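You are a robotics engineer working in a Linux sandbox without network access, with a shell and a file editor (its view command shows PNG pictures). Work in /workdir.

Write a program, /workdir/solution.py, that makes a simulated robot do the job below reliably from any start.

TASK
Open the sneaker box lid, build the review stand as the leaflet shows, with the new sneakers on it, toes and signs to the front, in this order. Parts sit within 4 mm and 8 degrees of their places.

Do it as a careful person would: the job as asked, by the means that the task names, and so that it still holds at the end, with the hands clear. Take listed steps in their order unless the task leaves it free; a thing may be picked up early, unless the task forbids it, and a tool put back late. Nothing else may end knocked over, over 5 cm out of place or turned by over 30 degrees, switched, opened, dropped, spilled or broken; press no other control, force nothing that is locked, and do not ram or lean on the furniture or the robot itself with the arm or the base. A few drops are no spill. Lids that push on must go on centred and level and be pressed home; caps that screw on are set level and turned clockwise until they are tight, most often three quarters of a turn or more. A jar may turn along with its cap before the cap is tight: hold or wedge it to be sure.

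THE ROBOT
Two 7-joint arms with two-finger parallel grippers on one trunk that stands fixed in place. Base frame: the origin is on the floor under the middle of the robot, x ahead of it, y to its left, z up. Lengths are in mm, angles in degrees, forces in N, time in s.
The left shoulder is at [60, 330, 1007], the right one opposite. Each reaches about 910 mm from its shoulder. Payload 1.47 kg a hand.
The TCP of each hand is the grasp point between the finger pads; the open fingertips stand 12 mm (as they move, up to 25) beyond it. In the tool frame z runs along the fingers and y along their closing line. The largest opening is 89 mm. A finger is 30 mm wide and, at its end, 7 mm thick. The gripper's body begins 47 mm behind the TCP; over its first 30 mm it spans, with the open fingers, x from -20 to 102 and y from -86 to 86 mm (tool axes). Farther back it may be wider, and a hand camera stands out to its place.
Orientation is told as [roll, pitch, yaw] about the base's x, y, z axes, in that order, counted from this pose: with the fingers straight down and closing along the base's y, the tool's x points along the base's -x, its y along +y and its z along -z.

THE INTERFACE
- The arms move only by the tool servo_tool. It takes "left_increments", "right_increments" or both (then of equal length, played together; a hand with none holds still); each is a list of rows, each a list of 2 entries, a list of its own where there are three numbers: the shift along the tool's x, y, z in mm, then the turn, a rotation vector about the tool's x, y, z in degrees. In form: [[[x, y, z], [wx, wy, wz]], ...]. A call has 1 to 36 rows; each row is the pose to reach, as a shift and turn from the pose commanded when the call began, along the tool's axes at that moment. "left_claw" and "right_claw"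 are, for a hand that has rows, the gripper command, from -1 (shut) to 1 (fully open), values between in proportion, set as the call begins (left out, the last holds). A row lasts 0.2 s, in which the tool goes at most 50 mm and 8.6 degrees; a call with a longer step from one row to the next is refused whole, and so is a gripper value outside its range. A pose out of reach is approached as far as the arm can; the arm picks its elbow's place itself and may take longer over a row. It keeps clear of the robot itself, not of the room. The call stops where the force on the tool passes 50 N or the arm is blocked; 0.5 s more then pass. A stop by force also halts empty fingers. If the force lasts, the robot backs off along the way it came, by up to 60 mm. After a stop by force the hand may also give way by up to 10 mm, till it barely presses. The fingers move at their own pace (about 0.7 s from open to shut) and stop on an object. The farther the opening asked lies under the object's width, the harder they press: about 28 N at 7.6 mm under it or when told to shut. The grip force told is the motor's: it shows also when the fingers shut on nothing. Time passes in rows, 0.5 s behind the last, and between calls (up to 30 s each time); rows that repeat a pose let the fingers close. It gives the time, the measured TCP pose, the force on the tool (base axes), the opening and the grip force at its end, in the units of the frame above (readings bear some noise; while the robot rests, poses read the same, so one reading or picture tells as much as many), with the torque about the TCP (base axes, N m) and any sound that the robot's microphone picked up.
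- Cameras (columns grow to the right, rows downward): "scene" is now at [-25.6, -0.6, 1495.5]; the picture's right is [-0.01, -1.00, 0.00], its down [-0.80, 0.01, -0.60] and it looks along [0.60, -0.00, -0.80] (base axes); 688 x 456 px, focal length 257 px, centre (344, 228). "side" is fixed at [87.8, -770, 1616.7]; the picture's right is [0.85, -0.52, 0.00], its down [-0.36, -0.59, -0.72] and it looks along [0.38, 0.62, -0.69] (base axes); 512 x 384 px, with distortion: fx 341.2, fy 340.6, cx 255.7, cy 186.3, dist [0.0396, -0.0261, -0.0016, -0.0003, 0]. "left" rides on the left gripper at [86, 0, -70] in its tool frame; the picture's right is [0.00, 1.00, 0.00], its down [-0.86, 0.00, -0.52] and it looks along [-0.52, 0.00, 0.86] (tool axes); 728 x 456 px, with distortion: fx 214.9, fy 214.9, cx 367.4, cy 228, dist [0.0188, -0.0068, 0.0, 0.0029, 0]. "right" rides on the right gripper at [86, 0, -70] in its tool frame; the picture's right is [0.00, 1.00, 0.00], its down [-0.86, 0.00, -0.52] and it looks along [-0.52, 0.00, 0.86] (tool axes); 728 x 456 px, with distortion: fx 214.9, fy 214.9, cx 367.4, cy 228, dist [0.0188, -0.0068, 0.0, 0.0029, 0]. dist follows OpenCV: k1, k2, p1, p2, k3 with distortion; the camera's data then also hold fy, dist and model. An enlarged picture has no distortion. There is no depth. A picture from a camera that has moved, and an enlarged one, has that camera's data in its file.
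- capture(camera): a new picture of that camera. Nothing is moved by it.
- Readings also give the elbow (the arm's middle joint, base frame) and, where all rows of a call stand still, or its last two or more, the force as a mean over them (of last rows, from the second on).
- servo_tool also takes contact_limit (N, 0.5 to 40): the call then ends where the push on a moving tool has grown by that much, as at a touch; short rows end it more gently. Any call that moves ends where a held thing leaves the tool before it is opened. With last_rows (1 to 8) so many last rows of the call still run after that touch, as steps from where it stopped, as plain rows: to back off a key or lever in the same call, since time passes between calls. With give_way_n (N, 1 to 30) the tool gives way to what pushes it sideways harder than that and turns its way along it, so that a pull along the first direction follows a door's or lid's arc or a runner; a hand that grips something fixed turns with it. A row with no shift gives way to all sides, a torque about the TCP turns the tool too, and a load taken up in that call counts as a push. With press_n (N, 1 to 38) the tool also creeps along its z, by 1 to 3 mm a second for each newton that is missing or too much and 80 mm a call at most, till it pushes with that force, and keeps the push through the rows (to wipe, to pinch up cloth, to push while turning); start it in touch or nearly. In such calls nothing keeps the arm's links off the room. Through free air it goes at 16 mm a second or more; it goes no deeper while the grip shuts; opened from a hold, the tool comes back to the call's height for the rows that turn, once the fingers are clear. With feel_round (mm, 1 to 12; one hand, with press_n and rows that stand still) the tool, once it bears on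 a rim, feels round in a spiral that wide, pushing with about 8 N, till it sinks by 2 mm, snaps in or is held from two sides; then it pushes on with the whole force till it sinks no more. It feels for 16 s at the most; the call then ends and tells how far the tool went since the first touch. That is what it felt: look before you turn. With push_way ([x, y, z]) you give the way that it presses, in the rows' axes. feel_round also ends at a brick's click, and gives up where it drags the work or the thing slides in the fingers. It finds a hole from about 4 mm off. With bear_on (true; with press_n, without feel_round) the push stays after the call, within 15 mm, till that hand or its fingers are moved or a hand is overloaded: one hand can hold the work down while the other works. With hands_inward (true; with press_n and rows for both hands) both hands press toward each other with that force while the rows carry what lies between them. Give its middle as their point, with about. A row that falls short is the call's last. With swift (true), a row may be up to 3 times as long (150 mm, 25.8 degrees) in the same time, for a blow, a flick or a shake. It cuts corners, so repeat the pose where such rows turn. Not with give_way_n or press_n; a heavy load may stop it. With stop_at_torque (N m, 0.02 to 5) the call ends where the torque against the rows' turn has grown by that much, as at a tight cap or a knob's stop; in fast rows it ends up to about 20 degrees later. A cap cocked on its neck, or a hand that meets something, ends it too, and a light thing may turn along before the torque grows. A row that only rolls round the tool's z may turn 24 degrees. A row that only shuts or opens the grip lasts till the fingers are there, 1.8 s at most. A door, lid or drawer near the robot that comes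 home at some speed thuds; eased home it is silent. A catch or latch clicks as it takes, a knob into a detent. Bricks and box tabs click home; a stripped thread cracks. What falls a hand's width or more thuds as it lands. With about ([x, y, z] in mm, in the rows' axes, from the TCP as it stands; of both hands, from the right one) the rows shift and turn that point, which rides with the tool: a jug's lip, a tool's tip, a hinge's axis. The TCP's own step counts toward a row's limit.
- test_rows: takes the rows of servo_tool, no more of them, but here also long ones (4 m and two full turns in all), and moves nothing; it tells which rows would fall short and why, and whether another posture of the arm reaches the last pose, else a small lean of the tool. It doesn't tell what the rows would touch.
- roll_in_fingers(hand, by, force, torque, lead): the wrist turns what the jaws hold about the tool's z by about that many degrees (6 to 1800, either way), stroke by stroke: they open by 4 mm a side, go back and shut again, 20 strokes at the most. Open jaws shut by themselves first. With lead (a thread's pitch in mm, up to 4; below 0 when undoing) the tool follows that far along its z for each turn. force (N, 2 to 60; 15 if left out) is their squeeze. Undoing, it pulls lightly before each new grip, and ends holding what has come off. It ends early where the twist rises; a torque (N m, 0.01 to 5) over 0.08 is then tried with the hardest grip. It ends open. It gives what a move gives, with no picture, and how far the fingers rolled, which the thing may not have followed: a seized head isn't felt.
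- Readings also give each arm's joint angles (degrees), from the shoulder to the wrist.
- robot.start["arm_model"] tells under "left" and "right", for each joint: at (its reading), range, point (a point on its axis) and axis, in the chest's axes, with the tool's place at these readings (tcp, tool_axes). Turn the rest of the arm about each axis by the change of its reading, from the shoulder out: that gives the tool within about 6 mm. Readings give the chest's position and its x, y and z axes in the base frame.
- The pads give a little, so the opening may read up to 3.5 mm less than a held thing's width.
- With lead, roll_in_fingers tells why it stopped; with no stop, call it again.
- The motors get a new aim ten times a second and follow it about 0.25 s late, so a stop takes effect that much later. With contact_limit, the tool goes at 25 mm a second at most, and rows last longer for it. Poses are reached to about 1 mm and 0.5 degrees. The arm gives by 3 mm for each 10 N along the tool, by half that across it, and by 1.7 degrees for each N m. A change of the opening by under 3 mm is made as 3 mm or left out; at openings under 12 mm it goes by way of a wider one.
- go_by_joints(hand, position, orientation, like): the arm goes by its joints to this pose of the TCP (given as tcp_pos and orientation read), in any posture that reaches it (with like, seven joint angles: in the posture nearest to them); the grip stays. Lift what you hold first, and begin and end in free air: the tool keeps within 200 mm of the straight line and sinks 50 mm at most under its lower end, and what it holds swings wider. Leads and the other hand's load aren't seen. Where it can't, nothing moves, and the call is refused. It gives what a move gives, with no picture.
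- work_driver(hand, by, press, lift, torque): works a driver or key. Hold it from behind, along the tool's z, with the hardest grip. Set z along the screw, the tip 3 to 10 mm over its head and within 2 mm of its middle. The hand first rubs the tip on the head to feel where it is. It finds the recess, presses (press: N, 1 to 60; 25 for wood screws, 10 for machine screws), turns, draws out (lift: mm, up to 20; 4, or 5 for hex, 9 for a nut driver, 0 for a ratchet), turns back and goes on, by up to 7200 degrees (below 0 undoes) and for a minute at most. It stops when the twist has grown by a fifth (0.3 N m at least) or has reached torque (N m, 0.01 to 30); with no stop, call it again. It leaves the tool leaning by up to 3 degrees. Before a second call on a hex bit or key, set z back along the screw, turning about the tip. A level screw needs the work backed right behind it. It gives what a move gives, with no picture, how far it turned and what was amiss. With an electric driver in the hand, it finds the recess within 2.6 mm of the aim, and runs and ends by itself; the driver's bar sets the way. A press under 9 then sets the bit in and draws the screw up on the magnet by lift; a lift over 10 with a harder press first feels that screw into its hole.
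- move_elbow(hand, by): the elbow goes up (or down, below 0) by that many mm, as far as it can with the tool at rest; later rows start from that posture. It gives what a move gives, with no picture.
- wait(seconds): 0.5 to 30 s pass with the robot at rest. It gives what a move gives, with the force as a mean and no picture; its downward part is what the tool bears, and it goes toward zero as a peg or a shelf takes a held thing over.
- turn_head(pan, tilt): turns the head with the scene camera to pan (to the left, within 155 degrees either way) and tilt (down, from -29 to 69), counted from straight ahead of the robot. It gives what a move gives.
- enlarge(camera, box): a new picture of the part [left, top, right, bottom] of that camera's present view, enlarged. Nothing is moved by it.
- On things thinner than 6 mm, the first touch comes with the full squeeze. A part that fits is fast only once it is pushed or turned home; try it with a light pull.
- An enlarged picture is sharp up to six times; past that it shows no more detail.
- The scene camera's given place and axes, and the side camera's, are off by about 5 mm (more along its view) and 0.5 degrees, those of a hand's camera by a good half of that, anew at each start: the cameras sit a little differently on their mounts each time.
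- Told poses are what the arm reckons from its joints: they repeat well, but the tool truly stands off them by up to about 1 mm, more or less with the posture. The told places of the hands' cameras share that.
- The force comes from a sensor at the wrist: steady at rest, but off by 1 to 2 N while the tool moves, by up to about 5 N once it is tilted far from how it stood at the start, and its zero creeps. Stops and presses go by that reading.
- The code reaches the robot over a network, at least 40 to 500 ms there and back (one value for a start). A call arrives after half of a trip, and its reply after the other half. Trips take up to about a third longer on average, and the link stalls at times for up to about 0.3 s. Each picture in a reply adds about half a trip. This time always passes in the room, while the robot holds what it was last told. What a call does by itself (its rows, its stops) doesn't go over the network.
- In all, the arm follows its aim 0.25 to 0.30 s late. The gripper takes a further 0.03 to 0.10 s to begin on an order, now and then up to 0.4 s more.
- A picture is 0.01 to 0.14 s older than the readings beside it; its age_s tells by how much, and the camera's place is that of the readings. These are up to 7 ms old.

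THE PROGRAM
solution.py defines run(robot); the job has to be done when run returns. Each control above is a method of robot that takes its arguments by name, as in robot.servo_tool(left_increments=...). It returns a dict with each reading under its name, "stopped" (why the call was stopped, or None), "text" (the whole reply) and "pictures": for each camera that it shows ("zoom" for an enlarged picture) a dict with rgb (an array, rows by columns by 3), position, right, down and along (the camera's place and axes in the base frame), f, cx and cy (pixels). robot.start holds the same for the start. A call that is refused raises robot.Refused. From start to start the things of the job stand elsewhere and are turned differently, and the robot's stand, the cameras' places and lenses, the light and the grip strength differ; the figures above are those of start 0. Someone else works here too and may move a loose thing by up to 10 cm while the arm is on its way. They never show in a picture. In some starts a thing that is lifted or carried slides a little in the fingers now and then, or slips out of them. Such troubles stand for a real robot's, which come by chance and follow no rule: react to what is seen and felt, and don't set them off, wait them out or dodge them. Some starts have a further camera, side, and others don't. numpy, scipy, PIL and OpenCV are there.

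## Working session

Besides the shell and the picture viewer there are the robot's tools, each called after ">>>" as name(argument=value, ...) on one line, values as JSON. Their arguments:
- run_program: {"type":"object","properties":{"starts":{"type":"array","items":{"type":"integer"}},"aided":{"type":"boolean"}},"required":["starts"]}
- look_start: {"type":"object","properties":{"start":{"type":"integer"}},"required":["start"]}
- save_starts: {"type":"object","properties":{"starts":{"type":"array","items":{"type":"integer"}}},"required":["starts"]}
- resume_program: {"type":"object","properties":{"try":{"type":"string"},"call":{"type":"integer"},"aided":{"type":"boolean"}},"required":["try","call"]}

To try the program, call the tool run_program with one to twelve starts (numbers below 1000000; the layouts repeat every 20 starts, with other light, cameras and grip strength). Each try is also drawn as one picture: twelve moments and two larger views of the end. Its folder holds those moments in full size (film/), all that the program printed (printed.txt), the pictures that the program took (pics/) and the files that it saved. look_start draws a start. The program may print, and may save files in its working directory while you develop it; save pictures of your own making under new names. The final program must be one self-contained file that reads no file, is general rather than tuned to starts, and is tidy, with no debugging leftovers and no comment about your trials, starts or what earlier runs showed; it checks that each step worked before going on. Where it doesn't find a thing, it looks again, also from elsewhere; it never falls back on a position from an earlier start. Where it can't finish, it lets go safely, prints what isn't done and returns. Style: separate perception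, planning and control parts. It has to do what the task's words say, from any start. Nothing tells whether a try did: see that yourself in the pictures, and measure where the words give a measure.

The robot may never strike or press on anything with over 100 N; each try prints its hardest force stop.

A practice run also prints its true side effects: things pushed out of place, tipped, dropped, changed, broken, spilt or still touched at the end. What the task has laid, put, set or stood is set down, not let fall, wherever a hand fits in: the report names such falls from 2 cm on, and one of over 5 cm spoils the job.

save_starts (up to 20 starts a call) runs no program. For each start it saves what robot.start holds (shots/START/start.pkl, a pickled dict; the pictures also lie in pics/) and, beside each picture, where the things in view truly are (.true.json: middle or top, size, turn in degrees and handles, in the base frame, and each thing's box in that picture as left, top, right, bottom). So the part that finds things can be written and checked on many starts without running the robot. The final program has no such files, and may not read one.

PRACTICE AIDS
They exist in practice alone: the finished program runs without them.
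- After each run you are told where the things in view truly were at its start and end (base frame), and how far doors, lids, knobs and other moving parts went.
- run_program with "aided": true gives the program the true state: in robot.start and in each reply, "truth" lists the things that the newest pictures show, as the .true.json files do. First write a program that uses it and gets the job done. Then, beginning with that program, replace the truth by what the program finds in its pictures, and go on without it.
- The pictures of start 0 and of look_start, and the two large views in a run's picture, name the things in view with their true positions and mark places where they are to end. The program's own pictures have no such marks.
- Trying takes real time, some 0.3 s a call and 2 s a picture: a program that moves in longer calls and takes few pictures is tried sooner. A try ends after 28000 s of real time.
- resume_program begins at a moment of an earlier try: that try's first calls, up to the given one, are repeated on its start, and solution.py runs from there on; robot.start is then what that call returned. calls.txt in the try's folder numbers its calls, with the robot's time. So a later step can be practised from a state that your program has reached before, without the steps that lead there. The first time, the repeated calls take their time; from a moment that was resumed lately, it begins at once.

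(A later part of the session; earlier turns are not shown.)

```bash
cd /workdir && ls && wc -l src/*.py && cat src/a_geometry.py src/b_models.py
```

```text
b.sh
b2.sh
b3.sh
b4.sh
b5.sh
dev.py
dev028.py
e1.py
e2.py
e3.py
e4.py
ed.py
ev.py
exp
lg.sh
lh.sh
meas.py
mont.py
o1.txt
o2.txt
pics
runs
shots
show_truth.py
solution.py
src
src_028
src_030
src_031
start0
t1.py
t10.py
t10b.py
t11.py
t11_028.py
t12.py
t13.py
t14.py
t15.py
t16.py
t17.py
t18.py
t19.py
t2.py
t20.py
t21.py
t22.py
t23.py
t24.py
t25.py
t26.py
t27.py
t28.py
t29.py
t3.py
t30.py
t31.py
t32.py
t33.py
t34.py
t35.py
t36.py
t37.py
t4.py
t40.py
t41.py
t42.py
t43.py
t44.py
t45.py
t46.py
t47.py
t48.py
t49.py
t5.py
t50.py
t51.py
t52.py
t53.py
t54.py
t55.py
t56.py
t57.py
t58.py
t59.py
t5_028.py
t6.py
t60.py
t61.py
t62.py
t63.py
t64.py
t7.py
t8.py
t9.py
v1.py
   255 src/a_geometry.py
   319 src/b_models.py
   234 src/c_vision.py
   456 src/d_search.py
    32 src/e_eyes.py
   456 src/f_planning.py
   249 src/g_control.py
   512 src/h_job.py
  2513 total
"""Open a sneaker box, build the review stand of the leaflet and put the sneakers on it.

Parts of this file: geometry, models of the things, perception, planning, control, the job.
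Lengths are in mm and angles in degrees; a pose is a 4 x 4 matrix in the robot's base frame.
"""
import collections
import contextlib
import functools
import itertools

import cv2
import numpy as np
from scipy.sparse.csgraph import dijkstra
from scipy.spatial import ConvexHull
from scipy.spatial.transform import Rotation

# ======================================================================================
# Geometry
# ======================================================================================

EX, EY, EZ = np.eye(3)


def turn(vector):
    """Rotation matrix of a rotation vector."""
    return cv2.Rodrigues(np.radians(np.asarray(vector, float)))[0]


def turn_vector(matrix):
    return Rotation.from_matrix(matrix[:3, :3]).as_rotvec(degrees=True)


def rx(angle):
    return turn([angle, 0, 0])


def ry(angle):
    return turn([0, angle, 0])


def rz(angle):
    return turn([0, 0, angle])


def pose(position=(0, 0, 0), rotation=None):
    result = np.eye(4)
    result[:3, 3] = position
    if rotation is not None:
        result[:3, :3] = rotation
    return result


def inverse(frame):
    return np.linalg.inv(frame)


def apply(frame, points):
    return np.asarray(points, float) @ frame[:3, :3].T + frame[:3, 3]


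def shifted(frame, shift):
    return pose(frame[:3, 3] + shift, frame[:3, :3])


def raised(frame, height):
    return shifted(frame, height * EZ)


def turned(frame, rotation, about):
    """The pose after a rotation, given in base axes, about a point."""
    return pose(about + rotation @ (frame[:3, 3] - about), rotation @ frame[:3, :3])


def apart(first, second):
    """Distance and angle between two poses."""
    cosine = (np.sum(first[:3, :3] * second[:3, :3]) - 1) / 2
    return np.linalg.norm(first[:3, 3] - second[:3, 3]), np.degrees(np.arccos(np.clip(cosine, -1, 1)))


def between(first, second, share):
    twist = turn_vector(first[:3, :3].T @ second[:3, :3])
    return pose(first[:3, 3] + share * (second[:3, 3] - first[:3, 3]), first[:3, :3] @ turn(share * twist))


def evenly(corners, step, angle=8.0):
    """Poses after the first corner, through the others, at most a step and an angle apart."""
    path = []
    for start, end in zip(corners, corners[1:]):
        distance, twist = apart(start, end)
        if distance > 0.01 or twist > 0.01:
            count = int(np.ceil(max(distance / step, twist / angle)))
            path += [between(start, end, k / count) for k in range(1, count + 1)]
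    return path or [corners[-1]]


def swept(points, frames):
    return np.vstack([apply(frame, points) for frame in frames])


def wrap(angle):
    return (angle + 180) % 360 - 180


def heading(frame):
    return np.degrees(np.arctan2(frame[1, 0], frame[0, 0]))


def laid(frame, level):
    """The level pose, slid and turned about the upright to where the frame is."""
    return pose((*frame[:2, 3], level[2, 3]), rz(heading(frame @ inverse(level))) @ level[:3, :3])


def lean(frame):
    return np.degrees(np.arccos(np.clip(frame[2, 2], -1, 1)))


def unit(vectors):
    vectors = np.asarray(vectors, float)
    return vectors / np.maximum(np.linalg.norm(vectors, axis=-1, keepdims=True), 1e-9)


def grid(*axes):
    return np.stack(np.meshgrid(*axes, indexing="ij"), -1).reshape(-1, len(axes)).astype(float)


def along(corners, step):
    """Points and directions at even steps along a line of straight pieces."""
    corners = np.asarray(corners, float)
    points, ways = [], []
    for start, end in zip(corners, corners[1:]):
        count = max(1, round(np.linalg.norm(end - start) / step))
        points.append(start + np.outer((np.arange(count) + 0.5) / count, end - start))
        ways.append(np.tile(unit(end - start), (count, 1)))
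    return np.vstack(points), np.vstack(ways)


class Solid:
    """A convex body, given by its corners."""

    def __init__(self, corners):
        self.corners = np.asarray(corners, float)
        planes = ConvexHull(self.corners).equations
        planes = planes[np.unique(planes.round(4) + 0.0, axis=0, return_index=True)[1]]
        self.normals, self.offsets = planes[:, :3], planes[:, 3]

    def distance(self, points):
        """Below zero inside; outside never more than the true distance."""
        return (points @ self.normals.T + self.offsets).max(-1)

    def blocks(self, eye, points, margin):
        """Which points the body, grown by the margin, hides from the eye."""
        start = self.normals @ eye + self.offsets - margin
        slope = (points - eye) @ self.normals.T
        slope[np.abs(slope) < 1e-9] = 1e-9
        crossing = -start / slope
        enters = np.where(slope < 0, crossing, 0).max(1)
        leaves = np.where(slope > 0, crossing, 1).min(1)
        return np.maximum(enters, 0) < np.minimum(leaves, 1)

    def edges(self):
        on_face = np.abs(self.corners @ self.normals.T + self.offsets) < 1e-3
        pairs = itertools.combinations(range(len(self.corners)), 2)
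        return [self.corners[[i, j]] for i, j in pairs if (on_face[i] & on_face[j]).sum() >= 2]

    def surface(self, step):
        """Points on the corners, edges and faces, about a step apart."""
        lattice = grid(*(np.arange(low, high + step, step) for low, high in
                         zip(self.corners.min(0), self.corners.max(0))))
        depths = lattice @ self.normals.T + self.offsets
        lattice -= depths.max(1, keepdims=True) * self.normals[depths.argmax(1)]
        on_faces = lattice[(np.abs(depths.max(1)) <= step / 2) & (self.distance(lattice) < 0.01)]
        return np.vstack([self.corners, on_faces] + [along(ends, step)[0] for ends in self.edges()])


def block(xs, ys, zs):
    return Solid(grid(xs, ys, zs))


def stack(*layers):
    """A solid through centred rectangles, each given as half x, half y and height."""
    return Solid(np.vstack([grid((-x, x), (-y, y), (z,)) for x, y, z in layers]))


def rectangle(x, y, half_x, half_y, z):
    return [(x + i * half_x, y + j * half_y, z) for i, j in ((1, 1), (-1, 1), (-1, -1), (1, -1), (1, 1))]


def rounded(half_x, half_y, radius, z):
    line = [(i * (half_x - radius) + radius * np.cos(a), j * (half_y - radius) + radius * np.sin(a), z)
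            for k, (i, j) in enumerate(((1, 1), (-1, 1), (-1, -1), (1, -1)))
            for a in np.radians(90 * k + np.array([0, 30, 60, 90]))]
    return line + line[:1]


def mirrored(half):
    """A line, or a set of corners, continued on the other side of y = 0."""
    return [(x, -y, z) for x, y, z in half[::-1]] + list(half[half[0][1] == 0:])


class Shape:
    """Solids, and the lines that a picture shows of them, as points with directions.

    Lines still count as seen when they lie as deep in the solids as sunk tells. A line with a bulge
    is one side of a round tube: it shows that far beside its points.
    """

    def __init__(self, solids, step=3.0, lines=None, sunk=0.25, bulges=None):
        self.solids, self.sunk = solids, sunk
        self.corners = np.vstack([solid.corners for solid in solids])
        self.low, self.high = self.corners.min(0), self.corners.max(0)
        self.middle = (self.low + self.high) / 2
        self.radius = np.linalg.norm(self.corners - self.middle, axis=1).max()
        self.girths = np.maximum(np.linalg.norm(np.cross(self.corners[:, None] - self.middle, np.eye(3)), axis=2).max(0), self.radius / 3)
        samples = self.own_edges(step) if lines is None else [along(line, step) for line in lines]
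        self.points, self.ways = (np.vstack([np.zeros((0, 3))] + [sample[k] for sample in samples]) for k in (0, 1))
        self.bulges = np.repeat(bulges, [len(points) for points, _ in samples]) if bulges else 0 * self.points[:, 0]

    def own_edges(self, step):
        """The solids' edges, without seams that lie inside the shape or flat on it."""
        ring = np.radians(np.arange(7.5, 360, 15))
        samples = []
        for ends in (ends for solid in self.solids for ends in solid.edges()):
            if np.linalg.norm(ends[1] - ends[0]) < 4:
                continue
            points, ways = along(ends, step)
            across = np.linalg.svd(ways[:1])[2][1:]
            probes = points[:, None] + 0.3 * np.c_[np.cos(ring), np.sin(ring)] @ across
            inside = (self.distance(probes) < 0).sum(1)
            keep = (np.abs(inside - 12) > 1) & (inside < 22)
            samples.append((points[keep], ways[keep]))
        return samples

    def distance(self, points):
        return np.min([solid.distance(points) for solid in self.solids], axis=0)

    def blocks(self, eye, points, margin):
        return np.any([solid.blocks(eye, points, margin) for solid in self.solids], axis=0)

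    def lines_from(self, eye, most=10000):
        """The points and directions of the lines as they show to the eye."""
        points, ways, bulges = (values[::len(values) // most + 1] for values in (self.points, self.ways, self.bulges))
        points = points + bulges[:, None] * unit(np.cross(ways, points - eye))
        seen, tubes = ~self.blocks(eye, points, -self.sunk), bulges != 0
        seen[tubes] = ~self.blocks(eye, points[tubes], -4 * self.sunk)
        return points[seen], ways[seen]


def joined(members):
    """One shape out of several, each given with its pose."""
    whole = Shape([Solid(apply(frame, solid.corners)) for shape, frame in members for solid in shape.solids],
                  lines=[], sunk=max(shape.sunk for shape, _ in members))
    whole.points = np.vstack([apply(frame, shape.points) for shape, frame in members])
    whole.ways = np.vstack([shape.ways @ frame[:3, :3].T for shape, frame in members])
    whole.bulges = np.concatenate([shape.bulges for shape, _ in members])
    return whole


# ======================================================================================
# Models: the hand, the fixtures and the parts
# ======================================================================================

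FULL_GAP = 88.8
CAMERA, SIGHT = np.array([86.0, 0, -70]), ry(-19) @ EZ  # in the tool's frame; the sight passes the fingers


def fingertip(gap):
    """How far beyond the TCP the fingertips stand at this opening."""
    return np.sqrt(55 ** 2 - (gap / 2 - 9) ** 2) - 30.04


@functools.cache
def hand_shape(gap):
    """The gripper with its camera and wrist, in the tool's frame; the fingers come first."""
    inner, tip = gap / 2, fingertip(gap)
    swing = np.radians(40.15) - np.arcsin((inner - 9) / 55)
    knuckle = (35 + 51 * np.cos(swing) - 20 * np.sin(swing), -91 + 51 * np.sin(swing) + 20 * np.cos(swing))
    finger = [(inner, tip), (inner + 7, tip), (inner + 13, tip - 9), (inner + 15, tip - 47), (inner, tip - 42)]
    links = [(inner + 2, tip - 45), (inner + 15, tip - 42), (inner + 32, tip - 58), knuckle, (40, -98), (10, -78)]
    solids = [Solid([(x, side * y, z) for y, z in outline for x in (-half, half)])
              for outline, half in ((finger, 15.5), (links, 9)) for side in (1, -1)]
    bracket = np.vstack([grid((30, 44), (-7, 7), (-128, -116)), grid((80, 95), (-7, 7), (-95, -85))])
    solids += [stack((21, 35, -45), (22, 49, -55), (36, 50, -134), (40, 40, -160)),
               block((-54, -30), (-16, 16), (-117, -77)), block((73, 108), (-13, 13), (-97, -60)),
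               Solid(bracket), Solid(rounded(45, 45, 44, -150) + rounded(45, 45, 44, -290))]
    return Shape(solids, lines=[])


@functools.cache
def hand_points(gap):
    solids = hand_shape(gap).solids
    return np.vstack([solid.surface(step) for solid, step in zip(solids, [7, 7] + [12] * 6 + [18])])


OUTLOOKS = np.array([rz(137.5 * k) @ ry(np.degrees(np.arccos(1 - (k + 0.5) / 100))) @ EZ for k in range(200)], np.float32)


class Grip:
    """A way to hold a part: a point between the pads, the closing line, the width there, how far
    behind the fingertips the point may lie, and how much this grip is disliked. A grip that
    reaches into a hollow has one way in, given as a turn about the closing line."""

    def __init__(self, point, axis, width, depths, dislike=0.0, way_in=None):
        self.point, self.axis = np.array(point, float), np.array(axis, float)
        self.width, self.depths, self.dislike, self.way_in = width, depths, dislike, way_in


class Kind:
    """A sort of thing. Twins are poses that are the same to the job; likes have the same outline
    but show the ink, a patch of print, elsewhere. Patches tell which colours lie within which bodies,
    and the underside which further ones show from below. The allowance is for lines that are only roughly known."""

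    def __init__(self, name, shape, colours=(), twins=(), grips=(), likes=(), ink=None, patches=(), underside=(), allowance=0.0):
        self.name, self.shape, self.colours, self.grips, self.ink = name, shape, colours, grips, ink
        self.patches, self.underside, self.allowance = patches or [(colours, shape)], underside, allowance
        self.twins, self.likes = [np.eye(4), *twins], [np.eye(4), *likes]

    def skin(self):
        step = max(8, self.shape.radius / 12)
        points = np.vstack([self.shape.corners] + [solid.surface(step) for solid in self.shape.solids])
        return points[np.unique(np.round(2 * points / step), axis=0, return_index=True)[1]]

    def steady(self):
        """The ways that it lies safely on a level top, as poses over the origin."""
        filling = grid(*(np.linspace(low, high, 42)[1::2] for low, high in zip(self.shape.low, self.shape.high)))
        centre = filling[self.shape.distance(filling) < 0].mean(0)
        hull, ups = Solid(self.shape.corners), []
        for normal in hull.normals[np.argsort(hull.normals[:, 2])]:
            sideways = np.linalg.svd(normal[None])[2][1:]
            pulls = normal + 0.12 * np.vstack([sideways, -sideways])
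            falls = -(hull.normals @ centre + hull.offsets) / np.maximum(pulls @ hull.normals.T, 1e-9)
            known = any((twin[:3, :3] @ up) @ normal < -0.99 for twin in self.twins for up in ups)
            if np.all(hull.normals[falls.argmin(1)] @ normal > 0.999) and not known:
                ups.append(-normal)
        return [self.lying(up) for up in ups]

    def rests(self):
        """The poses in which it may be found, upright first."""
        return [np.eye(4)] + [rest for rest in self.steady if lean(rest) > 1]

    def aspects(self):
        """What shows from each outlook, about the middle: points on lines, their directions, points on faces, their patches."""
        shape, aspects = self.shape, []
        skin = np.vstack([solid.surface(shape.radius / 14) for solid in shape.solids])
        patches = np.argmax([body.distance(skin) < 0.1 for _, body in self.patches] + [np.ones(len(skin))], axis=0)
        for outlook in OUTLOOKS:
            eye = shape.middle + 500 * outlook
            points, ways = shape.lines_from(eye, 400)
            lengths = np.cumsum(np.linalg.norm(np.cross(ways, outlook), axis=1))
            lines = np.searchsorted(lengths, (np.arange(64) + 0.5) / 64 * lengths[-1])
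            nearest = np.argsort(-skin @ outlook)
            cells = np.round(skin[nearest] @ np.linalg.svd(outlook[None])[2][1:].T * 9 / shape.radius)
            faces = nearest[np.unique(cells, axis=0, return_index=True)[1]]
            faces = faces[np.linspace(0, len(faces) - 1, 40).astype(int)]
            aspects.append((points[lines] - shape.middle, ways[lines], 0.92 * (skin[faces] - shape.middle), patches[faces]))
        return [np.array(table, np.float32) for table in zip(*aspects)]

    def lying(self, up):
        if up[2] > 0.999:
            return np.eye(4)
        rotation = Rotation.align_vectors([EZ], [up])[0].as_matrix()
        return pose((*-(rotation @ self.shape.middle)[:2], -(self.shape.corners @ up).min()), rotation)


def pinched(kind, tool, width):
    """Points in the tool's frame, 2 mm apart, where a part lies between the pads; the tool is given in the part's frame."""
    pad = grid(np.arange(-14, 15, 2), [0], fingertip(width) - np.arange(1, 30, 2))
    return pad[kind.shape.distance(apply(tool, pad)) < 0]


class Thing:
    """A thing in its pose, with the things that move along with it."""

    def __init__(self, kind, frame):
        self.kind, self.frame, self.riders = kind, frame, []

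    def move(self, frame):
        change = frame @ inverse(self.frame)
        self.frame = frame
        for rider in self.riders:
            rider.frame = change @ rider.frame

    @property
    def middle(self):
        return apply(self.frame, self.kind.shape.middle)

    @property
    def corners(self):
        return apply(self.frame, self.kind.shape.corners)


def distances(points, things, enough):
    """How far each point is from the nearest thing, up to what is enough."""
    result, low, high = np.full(len(points), float(enough)), points.min(0) - enough, points.max(0) + enough
    for thing in things:
        shape, corners = thing.kind.shape, thing.corners
        if np.all(corners.min(0) < high) and np.all(corners.max(0) > low):
            local = apply(inverse(thing.frame), points)
            near = ((local > shape.low - enough) & (local < shape.high + enough)).all(1)
            if near.any():
                result[near] = np.minimum(result[near], shape.distance(local[near]))
    return result


def clearance(points, things, enough=25.0):
    return distances(points, things, enough).min()


def bar(name, length, colours, heights):
    ends = stack((6.5, 6.5, 0), (8, 8, 1.5), (8, 8, length - 1.5), (6.5, 6.5, length))
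    quarters = [pose(rotation=rz(angle)) for angle in (0, 90, 180, 270)]
    twins = quarters[1:] + [quarter @ pose((0, 0, length), rx(180)) for quarter in quarters]
    grips = [Grip((0, 0, z), axis, 16, (7, 13, 20), dislike) for axis in (EX, EY)
             for height, dislike in heights for z in {height, length - height}]
    return Kind(name, Shape([ends], 2.5 if length < 100 else 4), colours, twins, grips, patches=[(colours[:1], ends)])


def lips(front, back, outer):
    """The two raised sides of a rest."""
    return [Solid([(x, side * y, z) for xs, ys, z in (((front, back), (outer - 4, outer), 25),
                                                       ((front + 3, back - 3), (outer - 1.6, outer), 33))
                   for x in xs for y in ys]) for side in (1, -1)]


SOCKET = block((-14, 14), (-14, 14), (0, 18))
SOCKET_GRIPS = [Grip((0, 0, z), axis, 28, (7,), 20) for axis in (EX, EY) for z in (-3, 7)]
HALF_TURN = pose(rotation=rz(180))

SHORT_POST = bar("short post", 50, ["metal", "black"], [(45, 2), (41, 0), (36, 0)])
LONG_POST = bar("long post", 90, ["metal", "black"], [(76, 0), (62, 0)])
MAST = bar("mast", 190, ["black"], [(170, 3), (150, 0), (120, 0)])
PLATE = Kind("score plate", Shape([block((-2.4, 2.4), (-34.8, 34.8), (0, 44))], 2.5),
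             ["white"], likes=[HALF_TURN, pose((0, 0, 44), rx(180)), pose((0, 0, 44), ry(180))],
             ink=grid([-2.6], range(-18, 19), range(25, 37, 2)),
             grips=[Grip((0, y, 38), EX, 5, (8, 12), abs(y)) for y in (0, -7, 7)]
             + [Grip((0, 0, z), EY, 70, (6, 11), 15) for z in (36, 22)] + [Grip((0, y, 22), EZ, 44, (6,), 20) for y in (-22, 0, 22)])
TOE_REST = Kind("toe rest", Shape([SOCKET, block((-21, 21), (-52, 52), (18, 25))] + lips(-21, 21, 52)),
                ["white"], [HALF_TURN],
                [Grip((0, 0, 21.5), EX, 42, (7, 12)), *SOCKET_GRIPS] + [Grip((0, y, 21.5), EZ, 7, (4,), 25) for y in (-32, 32)])
HEEL_REST = Kind("heel rest", Shape([SOCKET, block((-24, 23.5), (-40, 40), (18, 25)),
                                     block((23, 28), (-36, 36), (18, 25)), block((27, 30.5), (-36, 36), (21.6, 39))]
                                    + lips(-24, 23.5, 40)),
                 ["red"],
                 grips=[Grip((0, 0, 25), EY, 80, (8, 14)), Grip((3.25, 0, 23), EX, 54.5, (8, 13), 5), *SOCKET_GRIPS])
SIGN = Kind("title sign", Shape([block((-14, 14), (-14, 14), (0, 17)), block((-4, 4), (-60, 60), (17, 67))]),
            ["yellow"], likes=[HALF_TURN], ink=grid([-4.1], range(-48, 49, 2), range(40, 57, 2)),
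            grips=[Grip((0, 0, 52), EX, 8, (10, 18)), *SOCKET_GRIPS] + [Grip((0, y, 42), EZ, 50, (6,), 25) for y in (-38, 38)])

# A right sneaker, toe toward -x. The seams, the collar and the bulk are given for one side.
SOLE = [(124.2, 0, 5), (120.4, -14, 8), (111.5, -25.5, 7), (96.5, -31.3, 5), (22, -31.2, 1), (-10, -34.8, 2),
        (-42, -42.7, 4), (-65, -43.8, 5), (-93.5, -36.3, 12), (-113, -25.7, 14.5), (-121.7, -15, 15.5), (-125, -2, 18),
        (-120, 9.5, 17), (-109.7, 22, 15.5), (-90, 34.3, 10.7), (-67.5, 42.3, 8), (-42.7, 44.3, 6.5), (-9.6, 42, 7),
        (28, 36.3, 3), (65, 32.5, 6), (97, 31.5, 6), (112, 24.5, 7), (120.4, 14, 8), (124.2, 0, 5)]
MUDGUARD = [(73, -30, 42), (38, -27.5, 45.5), (9, -30.2, 42), (-31, -38.4, 32.7), (-57.5, -40, 26.7), (-82.6, -35.3, 26.2),
            (-101.2, -27.4, 36.7), (-112, -16, 43.7), (-114, -3.3, 44.8), (-109.6, 10.4, 41.8), (-98.3, 23.2, 34.6),
            (-81.7, 33.3, 26.4), (-57, 39.4, 27), (-31, 40, 33), (9.5, 35.5, 41.4), (42.5, 31.2, 44.5), (73, 29, 42)]
SEAMS = [[(-54.7, 0, 63.2), (-54.8, 13, 61.9), (-54.9, 22.2, 56.7), (-7, 22.2, 60.8), (36, 22.5, 66.9)],
         [(-5.6, 23.2, 61), (-20.7, 29.7, 52.6), (-33.2, 23.4, 57.9), (-33.1, 33.1, 47.9), (-20.5, 37, 43.3),
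          (0, 30.4, 54.1), (20.3, 34.2, 45.8), (42, 28.8, 56.7), (62.4, 29.6, 48.3), (80.5, 26.8, 57)],
         [(7, 24.5, 61), (20.6, 30, 55.1), (37.7, 24.9, 64.1)], [(115.3, 0, 62.7), (113.9, 6.6, 61.9), (110, 7.1, 71.8)],
         [(120.9, 0, 24.3), (116.8, 13, 25), (108.4, 23, 23.6), (95.2, 27.6, 23.3), (65.2, 29.9, 23.8), (73.6, 28.4, 41),
          (84.7, 24, 62.8)]]
COLLAR = [(109, 0, 80.6), (106.2, 8.8, 78.6), (99, 15.9, 74.4), (88.6, 20.9, 70.1), (75.5, 23.4, 67), (60.8, 23.2, 67.4),
          (48.4, 20.3, 70.9)]
BULK = [(-60, 40, 0), (-10, 33, 0), (25, 30, 0), (110, 20, 0), (-123, 7, 31), (-102, 13, 51), (-78, 15, 58), (-10, 8, 72),
        (24, 8, 79), (50, 24, 72), (74, 28, 68), (100, 20, 76), (113, 7, 83)]
TONGUE = [(26, 19, 66), (42, 19, 66), (33, 17, 87), (42, 15, 90)]


def sneaker(name, foot):
    """A sneaker is held by the wall of its collar or, if it has fallen over, by its body; foot is 1 for the right one."""
    lines = ([np.multiply(line, (1, foot, 1)) for line in (SOLE, MUDGUARD)]
             + [np.multiply(line, (1, side, 1)) for line in SEAMS for side in (1, -1)])
    hull = np.vstack(lines + [mirrored(BULK)])
    solids = [Solid(hull[(hull[:, 0] > low) & (hull[:, 0] < high)]) for low, high in ((-126, -7), (-21, 39), (20, 126))]
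    shape = Shape(solids + [Solid(mirrored(TONGUE))], 4, lines + 2 * [mirrored(COLLAR)], 2.5, [0] * len(lines) + [4.5, -4.5])
    grips = [Grip((x, side * (34.9 - 0.15 * x), z), rz(-5.5 * side) @ rx(5.5 * side) @ EY, 8, (14,), way_in=-tilt)
             for x, z, tilt in ((66, 52, 0), (74, 56, 15), (82, 60, 30), (84, 64, 40)) for side in (1, -1)]
    grips += [Grip((x, 0, 36.5 + 0.09 * x), ry(-5) @ EZ, 73 + 0.18 * x, (-6, 2, 6), 25 - x / 3) for x in (-45, -30, -12)]
    grips += [Grip((x, 2.5 * foot, 12), EY, 73 - 0.2 * x, (12,), 30 + x) for x in (8, 30)]
    patches = [(["purple"], block((-108, -58), (-50, 50), (33, 90))), (["ochre"], block((46, 120), (-50, 50), (62, 90)))]
    patches += [(["purple", "ochre"], block((-58, 62), (23 * side, 50 * side), (44, 90))) for side in (1, -1)]
    patches.append((["beech"], block((-95, 110), (-28, 28), (-1, 14))))
    return Kind(name, shape, ["purple", "yellow"], grips=grips, patches=patches, underside=["beech"], allowance=0.1)


SHOES = (sneaker("right sneaker", 1), sneaker("left sneaker", -1))

BOARD_TOP, BASE_TOP, HOLE_DEPTH, SOCKET_DEPTH, HOLDER_DEPTH = 716, 24, 18, 15, 12
HOLES = {"short": [(98, 62), (-34, 62)], "long": [(98, -62), (-34, -62)], "mast": [(108, 0)]}
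SLOT = (-108, 0)


def base_lines():
    """The outline, and both rims of each opening's chamfer."""
    openings = [(*SLOT, 2.7, 35.2)] + [(*hole, 8.2, 8.2) for holes in HOLES.values() for hole in holes]
    return [rounded(130, 120, 12, BASE_TOP)] + [rectangle(x, y, half_x + wider, half_y + wider, BASE_TOP - 1.5 + wider)
                                                for x, y, half_x, half_y in openings for wider in (0, 1.5)]


BASE = Kind("base", Shape([Solid(rounded(130, 120, 12, 0) + rounded(130, 120, 12, BASE_TOP))], 4, base_lines(), 2),
            ["walnut"])
MAT = Kind("work board", Shape([block((-150, 150), (-450, 450), (-6, 0))], 8, [rectangle(0, 0, 150, 450, 0)]))
RACK_HOLES, HOLDER = [(118, y) for y in range(-390, -189, 50)], (52, -385)
RACK = Kind("rack", Shape([block((100, 136), (-415, -165), (0, 18)), block((40, 64), (-427, -343), (0, 12))], 4,
                          [rectangle(118, -290, 18, 125, 18), rectangle(*HOLDER, 12, 42, 12)]
                          + [rectangle(*hole, 9.4, 9.4, 18) for hole in RACK_HOLES]))
BOARD = Kind("work board", joined([(MAT.shape, np.eye(4)), (RACK.shape, np.eye(4))]), ["grey", "beech"])
TABLE = Kind("table", Shape([block((-185, 700), (-640, 650), (-46, -6))], lines=[]))
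CLUTTER = Kind("what stands behind", Shape([block((355, 700), (-640, 650), (-6, 200))], lines=[]))


def leaflet_outline(half_width, low, high):
    """A rectangle on the leaflet's leaning sheet."""
    corners = [(0, low), (half_width, low), (half_width, high), (0, high)]
    return mirrored([(-98 + 0.5 * up, y, 3 + 0.866 * up) for y, up in corners])


LEAFLET = Kind("leaflet", Shape([Solid(leaflet_outline(211, 0, 302) + mirrored([(-98, 211, 0), (98, 211, 0)]))], 8,
                                [leaflet_outline(211, 0, 302), leaflet_outline(202.5, 6.5, 273)]), ["white"])
BOX = Kind("box", Shape([block((-141.5, 141.5), (-110.5, 110.5), (84, 120)), block((-138, 138), (-105.5, 110.5), (0, 85))], 6),
           ["purple"])
OPEN_BOX = Kind("open box", Shape([block((-138, 138), (-105.5, 110.5), (0, 3))]
                                  + [block((-138, 138), (y, y + 2.5), (0, 119)) for y in (-105.5, 108)]
                                  + [block((x, x + 2.5), (-105.5, 110.5), (0, 119)) for x in (-138, 135.5)], 5,
                                  [rectangle(0, 2.5, 138 - thinner, 108 - thinner, 119) for thinner in (0, 2.5)]))
HINGE, LID_OPEN, LID_GAP = np.array([0, 110.5, 120]), 165, 75
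LID = Kind("lid", Shape([block((-141.5, 141.5), (-221, 0), (-3, 0)), block((-141.5, 141.5), (-221, -218), (-36, 0))]
                        + [block((x, x + 3), (-221, 0), (-36, 0)) for x in (-141.5, 138.5)], 6,
                        [[(141.5, -10, -36), (141.5, -221, -36), (-141.5, -221, -36), (-141.5, -10, -36)]]))

BARS, SOCKETED = (SHORT_POST, LONG_POST, MAST), (HEEL_REST, TOE_REST, SIGN)
HOMES = {PLATE: [HOLDER]} | dict.fromkeys(BARS, RACK_HOLES)
GROUND = (MAT, RACK, TABLE, CLUTTER)
CARDBOARD = (OPEN_BOX, LID)
FLOORS = (TABLE, MAT, BASE, OPEN_BOX)
PARTS = {SIGN: 1, HEEL_REST: 2, TOE_REST: 2, PLATE: 1, MAST: 1, LONG_POST: 2, SHORT_POST: 2}


class Step:
    """A picture of the leaflet: a part, its seat on the base, how deep it goes in, and the steps that it sits on.

    The play tells how far the seated part can shift along and turn about the seat's axes.
    """

    def __init__(self, name, kind, spot, height, depth, play, under=()):
        self.name, self.kind, self.seat = name, kind, pose((*spot, height))
        self.depth, self.play, self.under = depth, play, under


def leaflet_steps():
    floor = BASE_TOP - HOLE_DEPTH

    def in_hole(name, kind, spot):
        return Step(name, kind, spot, floor, HOLE_DEPTH, (0.3, 0.3, 0.1, 0.2, 0.2, 1))

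    def on_top(name, kind, post):
        height = floor + post.kind.shape.high[2] - SOCKET_DEPTH
        return Step(name, kind, post.seat[:2, 3], height, SOCKET_DEPTH, (1.5, 1.5, 0.1, 1.5, 1.5, 2), [post])

    posts = [in_hole(f"{end} {kind.name}", kind, hole) for kind, holes in ((SHORT_POST, "short"), (LONG_POST, "long"))
             for end, hole in zip(("rear", "front"), HOLES[holes])]
    heels = [on_top(f"{foot} heel rest", HEEL_REST, post) for foot, post in zip(("right", "left"), posts[0::2])]
    toes = [on_top(f"{foot} toe rest", TOE_REST, post) for foot, post in zip(("right", "left"), posts[1::2])]
    shoes = [Step(kind.name, kind, (-0.7, heel.seat[1, 3]), heel.seat[2, 3] + 25, 14, (8, 8, 0.2, 0.5, 0.5, 5), [heel, toe])
             for kind, heel, toe in zip(SHOES, heels, toes)]
    mast = in_hole("mast", MAST, HOLES["mast"][0])
    return [in_hole("score plate", PLATE, SLOT), *posts, *heels, *toes, *shoes, mast, on_top("title sign", SIGN, mast)]


STEPS = leaflet_steps()
```

```bash
cd /workdir && cat src/c_vision.py
```

```text
# ======================================================================================
# Perception: pictures, and the fit of a shape to their edges
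# ======================================================================================

COLOURS = {  # least and most of log(red / green), log(blue / green) and log(green)
    "metal": ((-0.05, -0.30, 4.4), (0.24, 0.05, 6.0)),
    "black": ((-0.05, -0.22, 3.0), (0.20, 0.05, 4.5)),
    "grey": ((-0.05, -0.24, 4.5), (0.19, 0.05, 5.3)),
    "white": ((-0.05, -0.24, 4.8), (0.20, 0.05, 6.0)),
    "red": ((0.42, -0.40, 3.0), (2.00, 0.10, 5.3)),
    "yellow": ((-0.05, -2.00, 4.3), (0.50, -0.42, 6.0)),
    "ochre": ((0.20, -2.00, 3.5), (0.50, -0.46, 6.0)),
    "purple": ((0.05, 0.08, 3.0), (0.70, 0.90, 5.4)),
    "beech": ((0.17, -0.62, 4.6), (0.42, -0.30, 5.5)),
    "walnut": ((0.17, -0.38, 4.1), (0.45, -0.10, 5.0)),
}


def likeness(level, colours):
    """How well each pixel matches one of the colours, from 0 to 1."""
    values = np.stack([level[..., 0] - level[..., 1], level[..., 2] - level[..., 1], level[..., 1]], -1)
    matches = [np.exp(-np.sum(((values - np.clip(values, *COLOURS[name])) / [0.06, 0.06, 0.2]) ** 2, -1))
               for name in colours]
    return np.max(matches, axis=0).astype(np.float32) if colours else np.ones(level.shape[:-1], np.float32)


def grain_of(slopes, level):
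    """How steep the slopes are that a picture's noise makes, in brightness values."""
    return 3 * np.percentile((slopes * np.exp(level[..., 1]))[::3, ::3], 30)


def clarity(slopes, level, least, noise):
    """How surely each slope is an edge, from 0 to 1; it has to pass the least one and the noise, which is worst in the dark."""
    return slopes ** 3 / (slopes ** 3 + np.maximum(least, noise * np.exp(-level[..., 1])) ** 3)


class View:
    """An undistorted picture with the place of its camera."""

    def __init__(self, picture, camera, mounts):
        self.camera, self.mounts = camera, mounts
        self.rgb = picture["rgb"]
        self.focal, self.centre = picture["f"], np.array([picture["cx"], picture["cy"]])
        self.size = np.array(self.rgb.shape[1::-1])
        axes = Rotation.from_matrix(np.c_[picture["right"], picture["down"], picture["along"]]).as_matrix()
        self.told = pose(picture["position"], axes)
        self.level = cv2.GaussianBlur(np.log(self.rgb.astype(np.float32) + 20), (0, 0), 0.9)
        self.own = []

    def grain(self):
        return grain_of(np.linalg.norm(cv2.Sobel(self.level, cv2.CV_32F, 1, 0, scale=0.125), axis=-1), self.level)

    @property
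    def frame(self):
        return self.told @ self.mounts.get(self.camera, np.eye(4))

    @property
    def eye(self):
        return self.frame[:3, 3]

    def project(self, points):
        frame = self.frame
        local = (points - frame[:3, 3]) @ frame[:3, :3]
        return self.centre + self.focal * local[..., :2] / np.maximum(local[..., 2:], 1.0)

    def in_front(self, corners):
        """Points that span the part of a convex body that lies in front of the camera."""
        depths = (corners - self.eye) @ self.frame[:3, 2] - 20
        ahead, behind = (index.ravel() for index in np.meshgrid(np.flatnonzero(depths > 0), np.flatnonzero(depths <= 0)))
        shares = depths[ahead] / (depths[ahead] - depths[behind])
        return np.vstack([corners[depths > 0], corners[ahead] + shares[:, None] * (corners[behind] - corners[ahead])])

    def scale(self, point):
        """Pixels to a millimetre at this point."""
        return self.focal / max((point - self.eye) @ self.frame[:3, 2], 1.0)

    def shows(self, points, screens=(), margin=1.0):
        """Which points lie in the picture and are hidden neither by the screens nor by the robot."""
        pixels = self.project(points)
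        shown = np.all((pixels > 3) & (pixels < self.size - 4), axis=-1)
        for shape, frame in itertools.chain(screens, self.own):
            if shown.any():
                back = inverse(frame)
                shown[shown] = ~shape.blocks(apply(back, self.eye), apply(back, points[shown]), margin)
        return shown

    def read(self, image, pixels):
        pixels = np.asarray(pixels, np.float32)
        return cv2.remap(image, pixels[..., 0], pixels[..., 1], cv2.INTER_LINEAR, borderMode=cv2.BORDER_REPLICATE)


class Trace:
    """The edges that one view shows near the lines of a thing; those beside its colour count most."""

    FAINT = 0.012

    def __init__(self, view, kind, frame, screens, reach):
        eye, self.view, self.scale = apply(inverse(frame), view.eye), view, view.scale(apply(frame, kind.shape.middle))
        self.colours = [*kind.colours, *kind.underside] if eye[2] < 0 else kind.colours
        points, ways = kind.shape.lines_from(eye)
        pixels = view.project(apply(frame, points))
        runs = view.project(apply(frame, points + ways)) - pixels
        keep = view.shows(apply(frame, points), screens) & (np.linalg.norm(runs, axis=1) > 0.25 * self.scale)
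        self.points, self.pixels, self.axes = points[keep], pixels[keep], np.abs(ways[keep]).argmax(1)
        self.normals = unit(runs[keep])[:, ::-1] * [1, -1]
        self.offsets = self.strengths = np.zeros((0, 1))
        if keep.any():
            self.find_edges(unit(runs[keep]), int(min(reach * self.scale + 4, 70)))

    def find_edges(self, ways, span):
        steps = np.arange(-span - 2, span + 3)
        lines = self.pixels[:, None] + steps[None, :, None] * self.normals[:, None]
        spread = np.clip(0.6 * self.scale, 1, 2.5)
        rows = [self.view.read(self.view.level, lines + k * spread * ways[:, None]) for k in (-2, -1, 0, 1, 2)]
        profile = np.mean(rows, axis=0)
        across = np.linalg.norm(profile[:, 2:] - profile[:, :-2], axis=-1) / 2
        lengthwise = np.linalg.norm(rows[3] - rows[1], axis=-1)[:, 2:-2] / (2 * spread)
        before, here, after = across[:, :-2], across[:, 1:-1], across[:, 2:]
        peak = (here > before) & (here >= after) & (here > 1.5 * lengthwise)
        self.offsets = steps[2:-2] + np.clip((before - after) / np.minimum(2 * (before + after - 2 * here), -1e-9), -1, 1)
        tint = likeness(profile, self.colours)
        self.strengths = (peak * clarity(here, profile[:, 2:-2], self.FAINT, self.view.grain)
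                          * np.minimum(0.25 + np.maximum(tint[:, :-4], tint[:, 4:]), 1))

    def pull(self, frame, width, shift=(0, 0)):
        """For each point: how far off the edge lies, in pixels, and how sure that is."""
        now = np.sum((self.view.project(apply(frame, self.points)) + shift - self.pixels) * self.normals, axis=1)
        misses = self.offsets - now[:, None]
        votes = self.strengths * np.exp(-0.5 * (misses / max(width * self.scale, 0.7)) ** 2)
        total = votes.sum(1)
        return (votes * misses).sum(1) / (total + 1e-9), np.minimum(total, 1)

    def support(self, frame, slack):
        """For the lines of each direction: how well the view bears them out, if it may be off by the slack, and their weight."""
        groups = [self.axes == axis for axis in set(self.axes)]
        weights = np.sqrt(np.sum(groups, axis=1))
        shifts = np.unique(grid(*[np.linspace(-slack, slack, 7)] * 2), axis=0)
        options = [np.log([sure[group].mean() + 0.06 for group in groups]) - 0.015 * shift @ shift
                   for shift in shifts for sure in [self.pull(frame, 0.8, shift * self.scale)[1]]]
        return np.c_[max(options, key=weights.dot), weights]

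    def slopes(self, frame, pivot):
        """How the points move along their normals with the shape's pose and with the camera's mount."""
        camera = self.view.frame
        points = apply(frame, self.points)
        local = (points - camera[:3, 3]) @ camera[:3, :3]
        depth = -np.sum(self.normals * local[:, :2], axis=1) / local[:, 2]
        by_local = np.c_[self.normals, depth] * self.view.focal / local[:, 2:]
        by_point = by_local @ camera[:3, :3].T
        return (np.c_[by_point, np.radians(np.cross(points - pivot, by_point))],
                -np.c_[by_local, np.radians(np.cross(local, by_local))])


class Fit:
    """A pose, and a score from 0 to 1 that is high only if every view bears out the lines of every direction."""

    def __init__(self, frame, traces, slack=0.0):
        self.frame, self.traces, self.count = frame, traces, sum(len(trace.points) for trace in traces)
        values, weights = np.vstack([trace.support(frame, slack) for trace in traces] + [(np.log(0.2), 1.7)]).T
        self.score = np.exp(np.average(values, weights=weights))

    def loosened(self):
        """The same fit, judged with allowance for cameras that don't quite agree."""
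        return Fit(self.frame, self.traces, 2.1)


def best_fit(fits):
    return max(fits, key=lambda fit: fit.score)


def plainer_fit(plain, free):
    """The fit with less freedom, unless the other one is clearly better."""
    return free if free.score > plain.score + 0.07 else plain


TIPPED = (30, 30, 8, 15, 15, 30)
FLAT = (30, 30, 1e-3, 1e-3, 1e-3, 30)
NUDGED = (1.5, 1.5, 1e-3, 1e-3, 1e-3, 0.4)
FIXED = (1e-3,) * 6
MOUNT_SPREAD = {"left": (5.0, 0.4), "right": (5.0, 0.4), "scene": (6.0, 0.6)}
TRUST = {"left": 1.0, "right": 1.0, "scene": 0.5}


def fit_kind(views, kind, frame, screens=(), spread=FLAT, reach=5.0, calibrate=(), basis=None):
    """Moves a thing until its lines lie on the pictures' edges.

    spread tells how far it may shift along and turn about the axes of the basis, or else about its
    middle; the cameras named in calibrate have their mounts fitted along with it.
    """
    axes = np.kron(np.eye(2), np.eye(3) if basis is None else basis[:3, :3])
    names = list(calibrate)
    stiffness = np.concatenate([spread] + [np.repeat(MOUNT_SPREAD[name], 3) for name in names]) ** -2.0
    moved = np.zeros(len(stiffness))
    mounts = views[0].mounts
    for stage in (reach, max(reach / 2.5, 1.0), 0.8):
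        traces = [trace for trace in (Trace(view, kind, frame, screens, 2 * stage) for view in views)
                  if len(trace.points)]
        for width in stage * np.array([0.9, 0.9, 0.7, 0.7, 0.55, 0.55, 0.4, 0.4]):
            pivot = apply(frame, kind.shape.middle) if basis is None else basis[:3, 3]
            matrix, vector = np.diag(stiffness), -stiffness * moved
            for trace in traces:
                misses, weights = trace.pull(frame, width)
                by_pose, by_mount = trace.slopes(frame, pivot)
                slopes = np.hstack([by_pose @ axes] + [by_mount * (name == trace.view.camera) for name in names])
                weights *= TRUST[trace.view.camera] * min(1.0, 40 / len(weights)) / (0.5 * trace.scale + 0.3) ** 2
                matrix += slopes.T @ (slopes * weights[:, None])
                vector += slopes.T @ (weights * misses)
            step = np.linalg.solve(matrix, vector)
            moved += step
            shift, twist = (axes @ step[:6]).reshape(2, 3)
            frame = shifted(turned(frame, turn(twist), pivot), shift)
            for name, change in zip(names, step[6:].reshape(-1, 6)):
                mounts[name] = mounts.get(name, np.eye(4)) @ pose(change[:3], turn(change[3:]))
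    return Fit(frame, traces)


def fit_about(views, kind, frame, screens, shift):
    """The best of fits that start all around a pose, for a large thing whose edges lie among similar ones."""
    starts = [frame @ pose((x, y, 0), rz(angle)) for x, y, angle in grid(*[(-shift, 0, shift)] * 2, (-1.2, 0, 1.2))]
    return best_fit(fit_kind(views, kind, start, screens, reach=4) for start in starts)


def fit_mount(views, kind, screens, spread, starts):
    """Fits the mount of the views' camera along with a thing; each start is a pose of the thing and a mount."""
    camera, mounts, results = views[0].camera, views[0].mounts, {}
    for (frame, mount), reach in itertools.product(starts, (3, 6)):
        mounts[camera] = mount
        fit = fit_kind(views, kind, frame, screens, spread, reach, [camera])
        results[fit] = mounts[camera]
    mounts[camera] = results[best_fit(results)]
    return best_fit(results)
```

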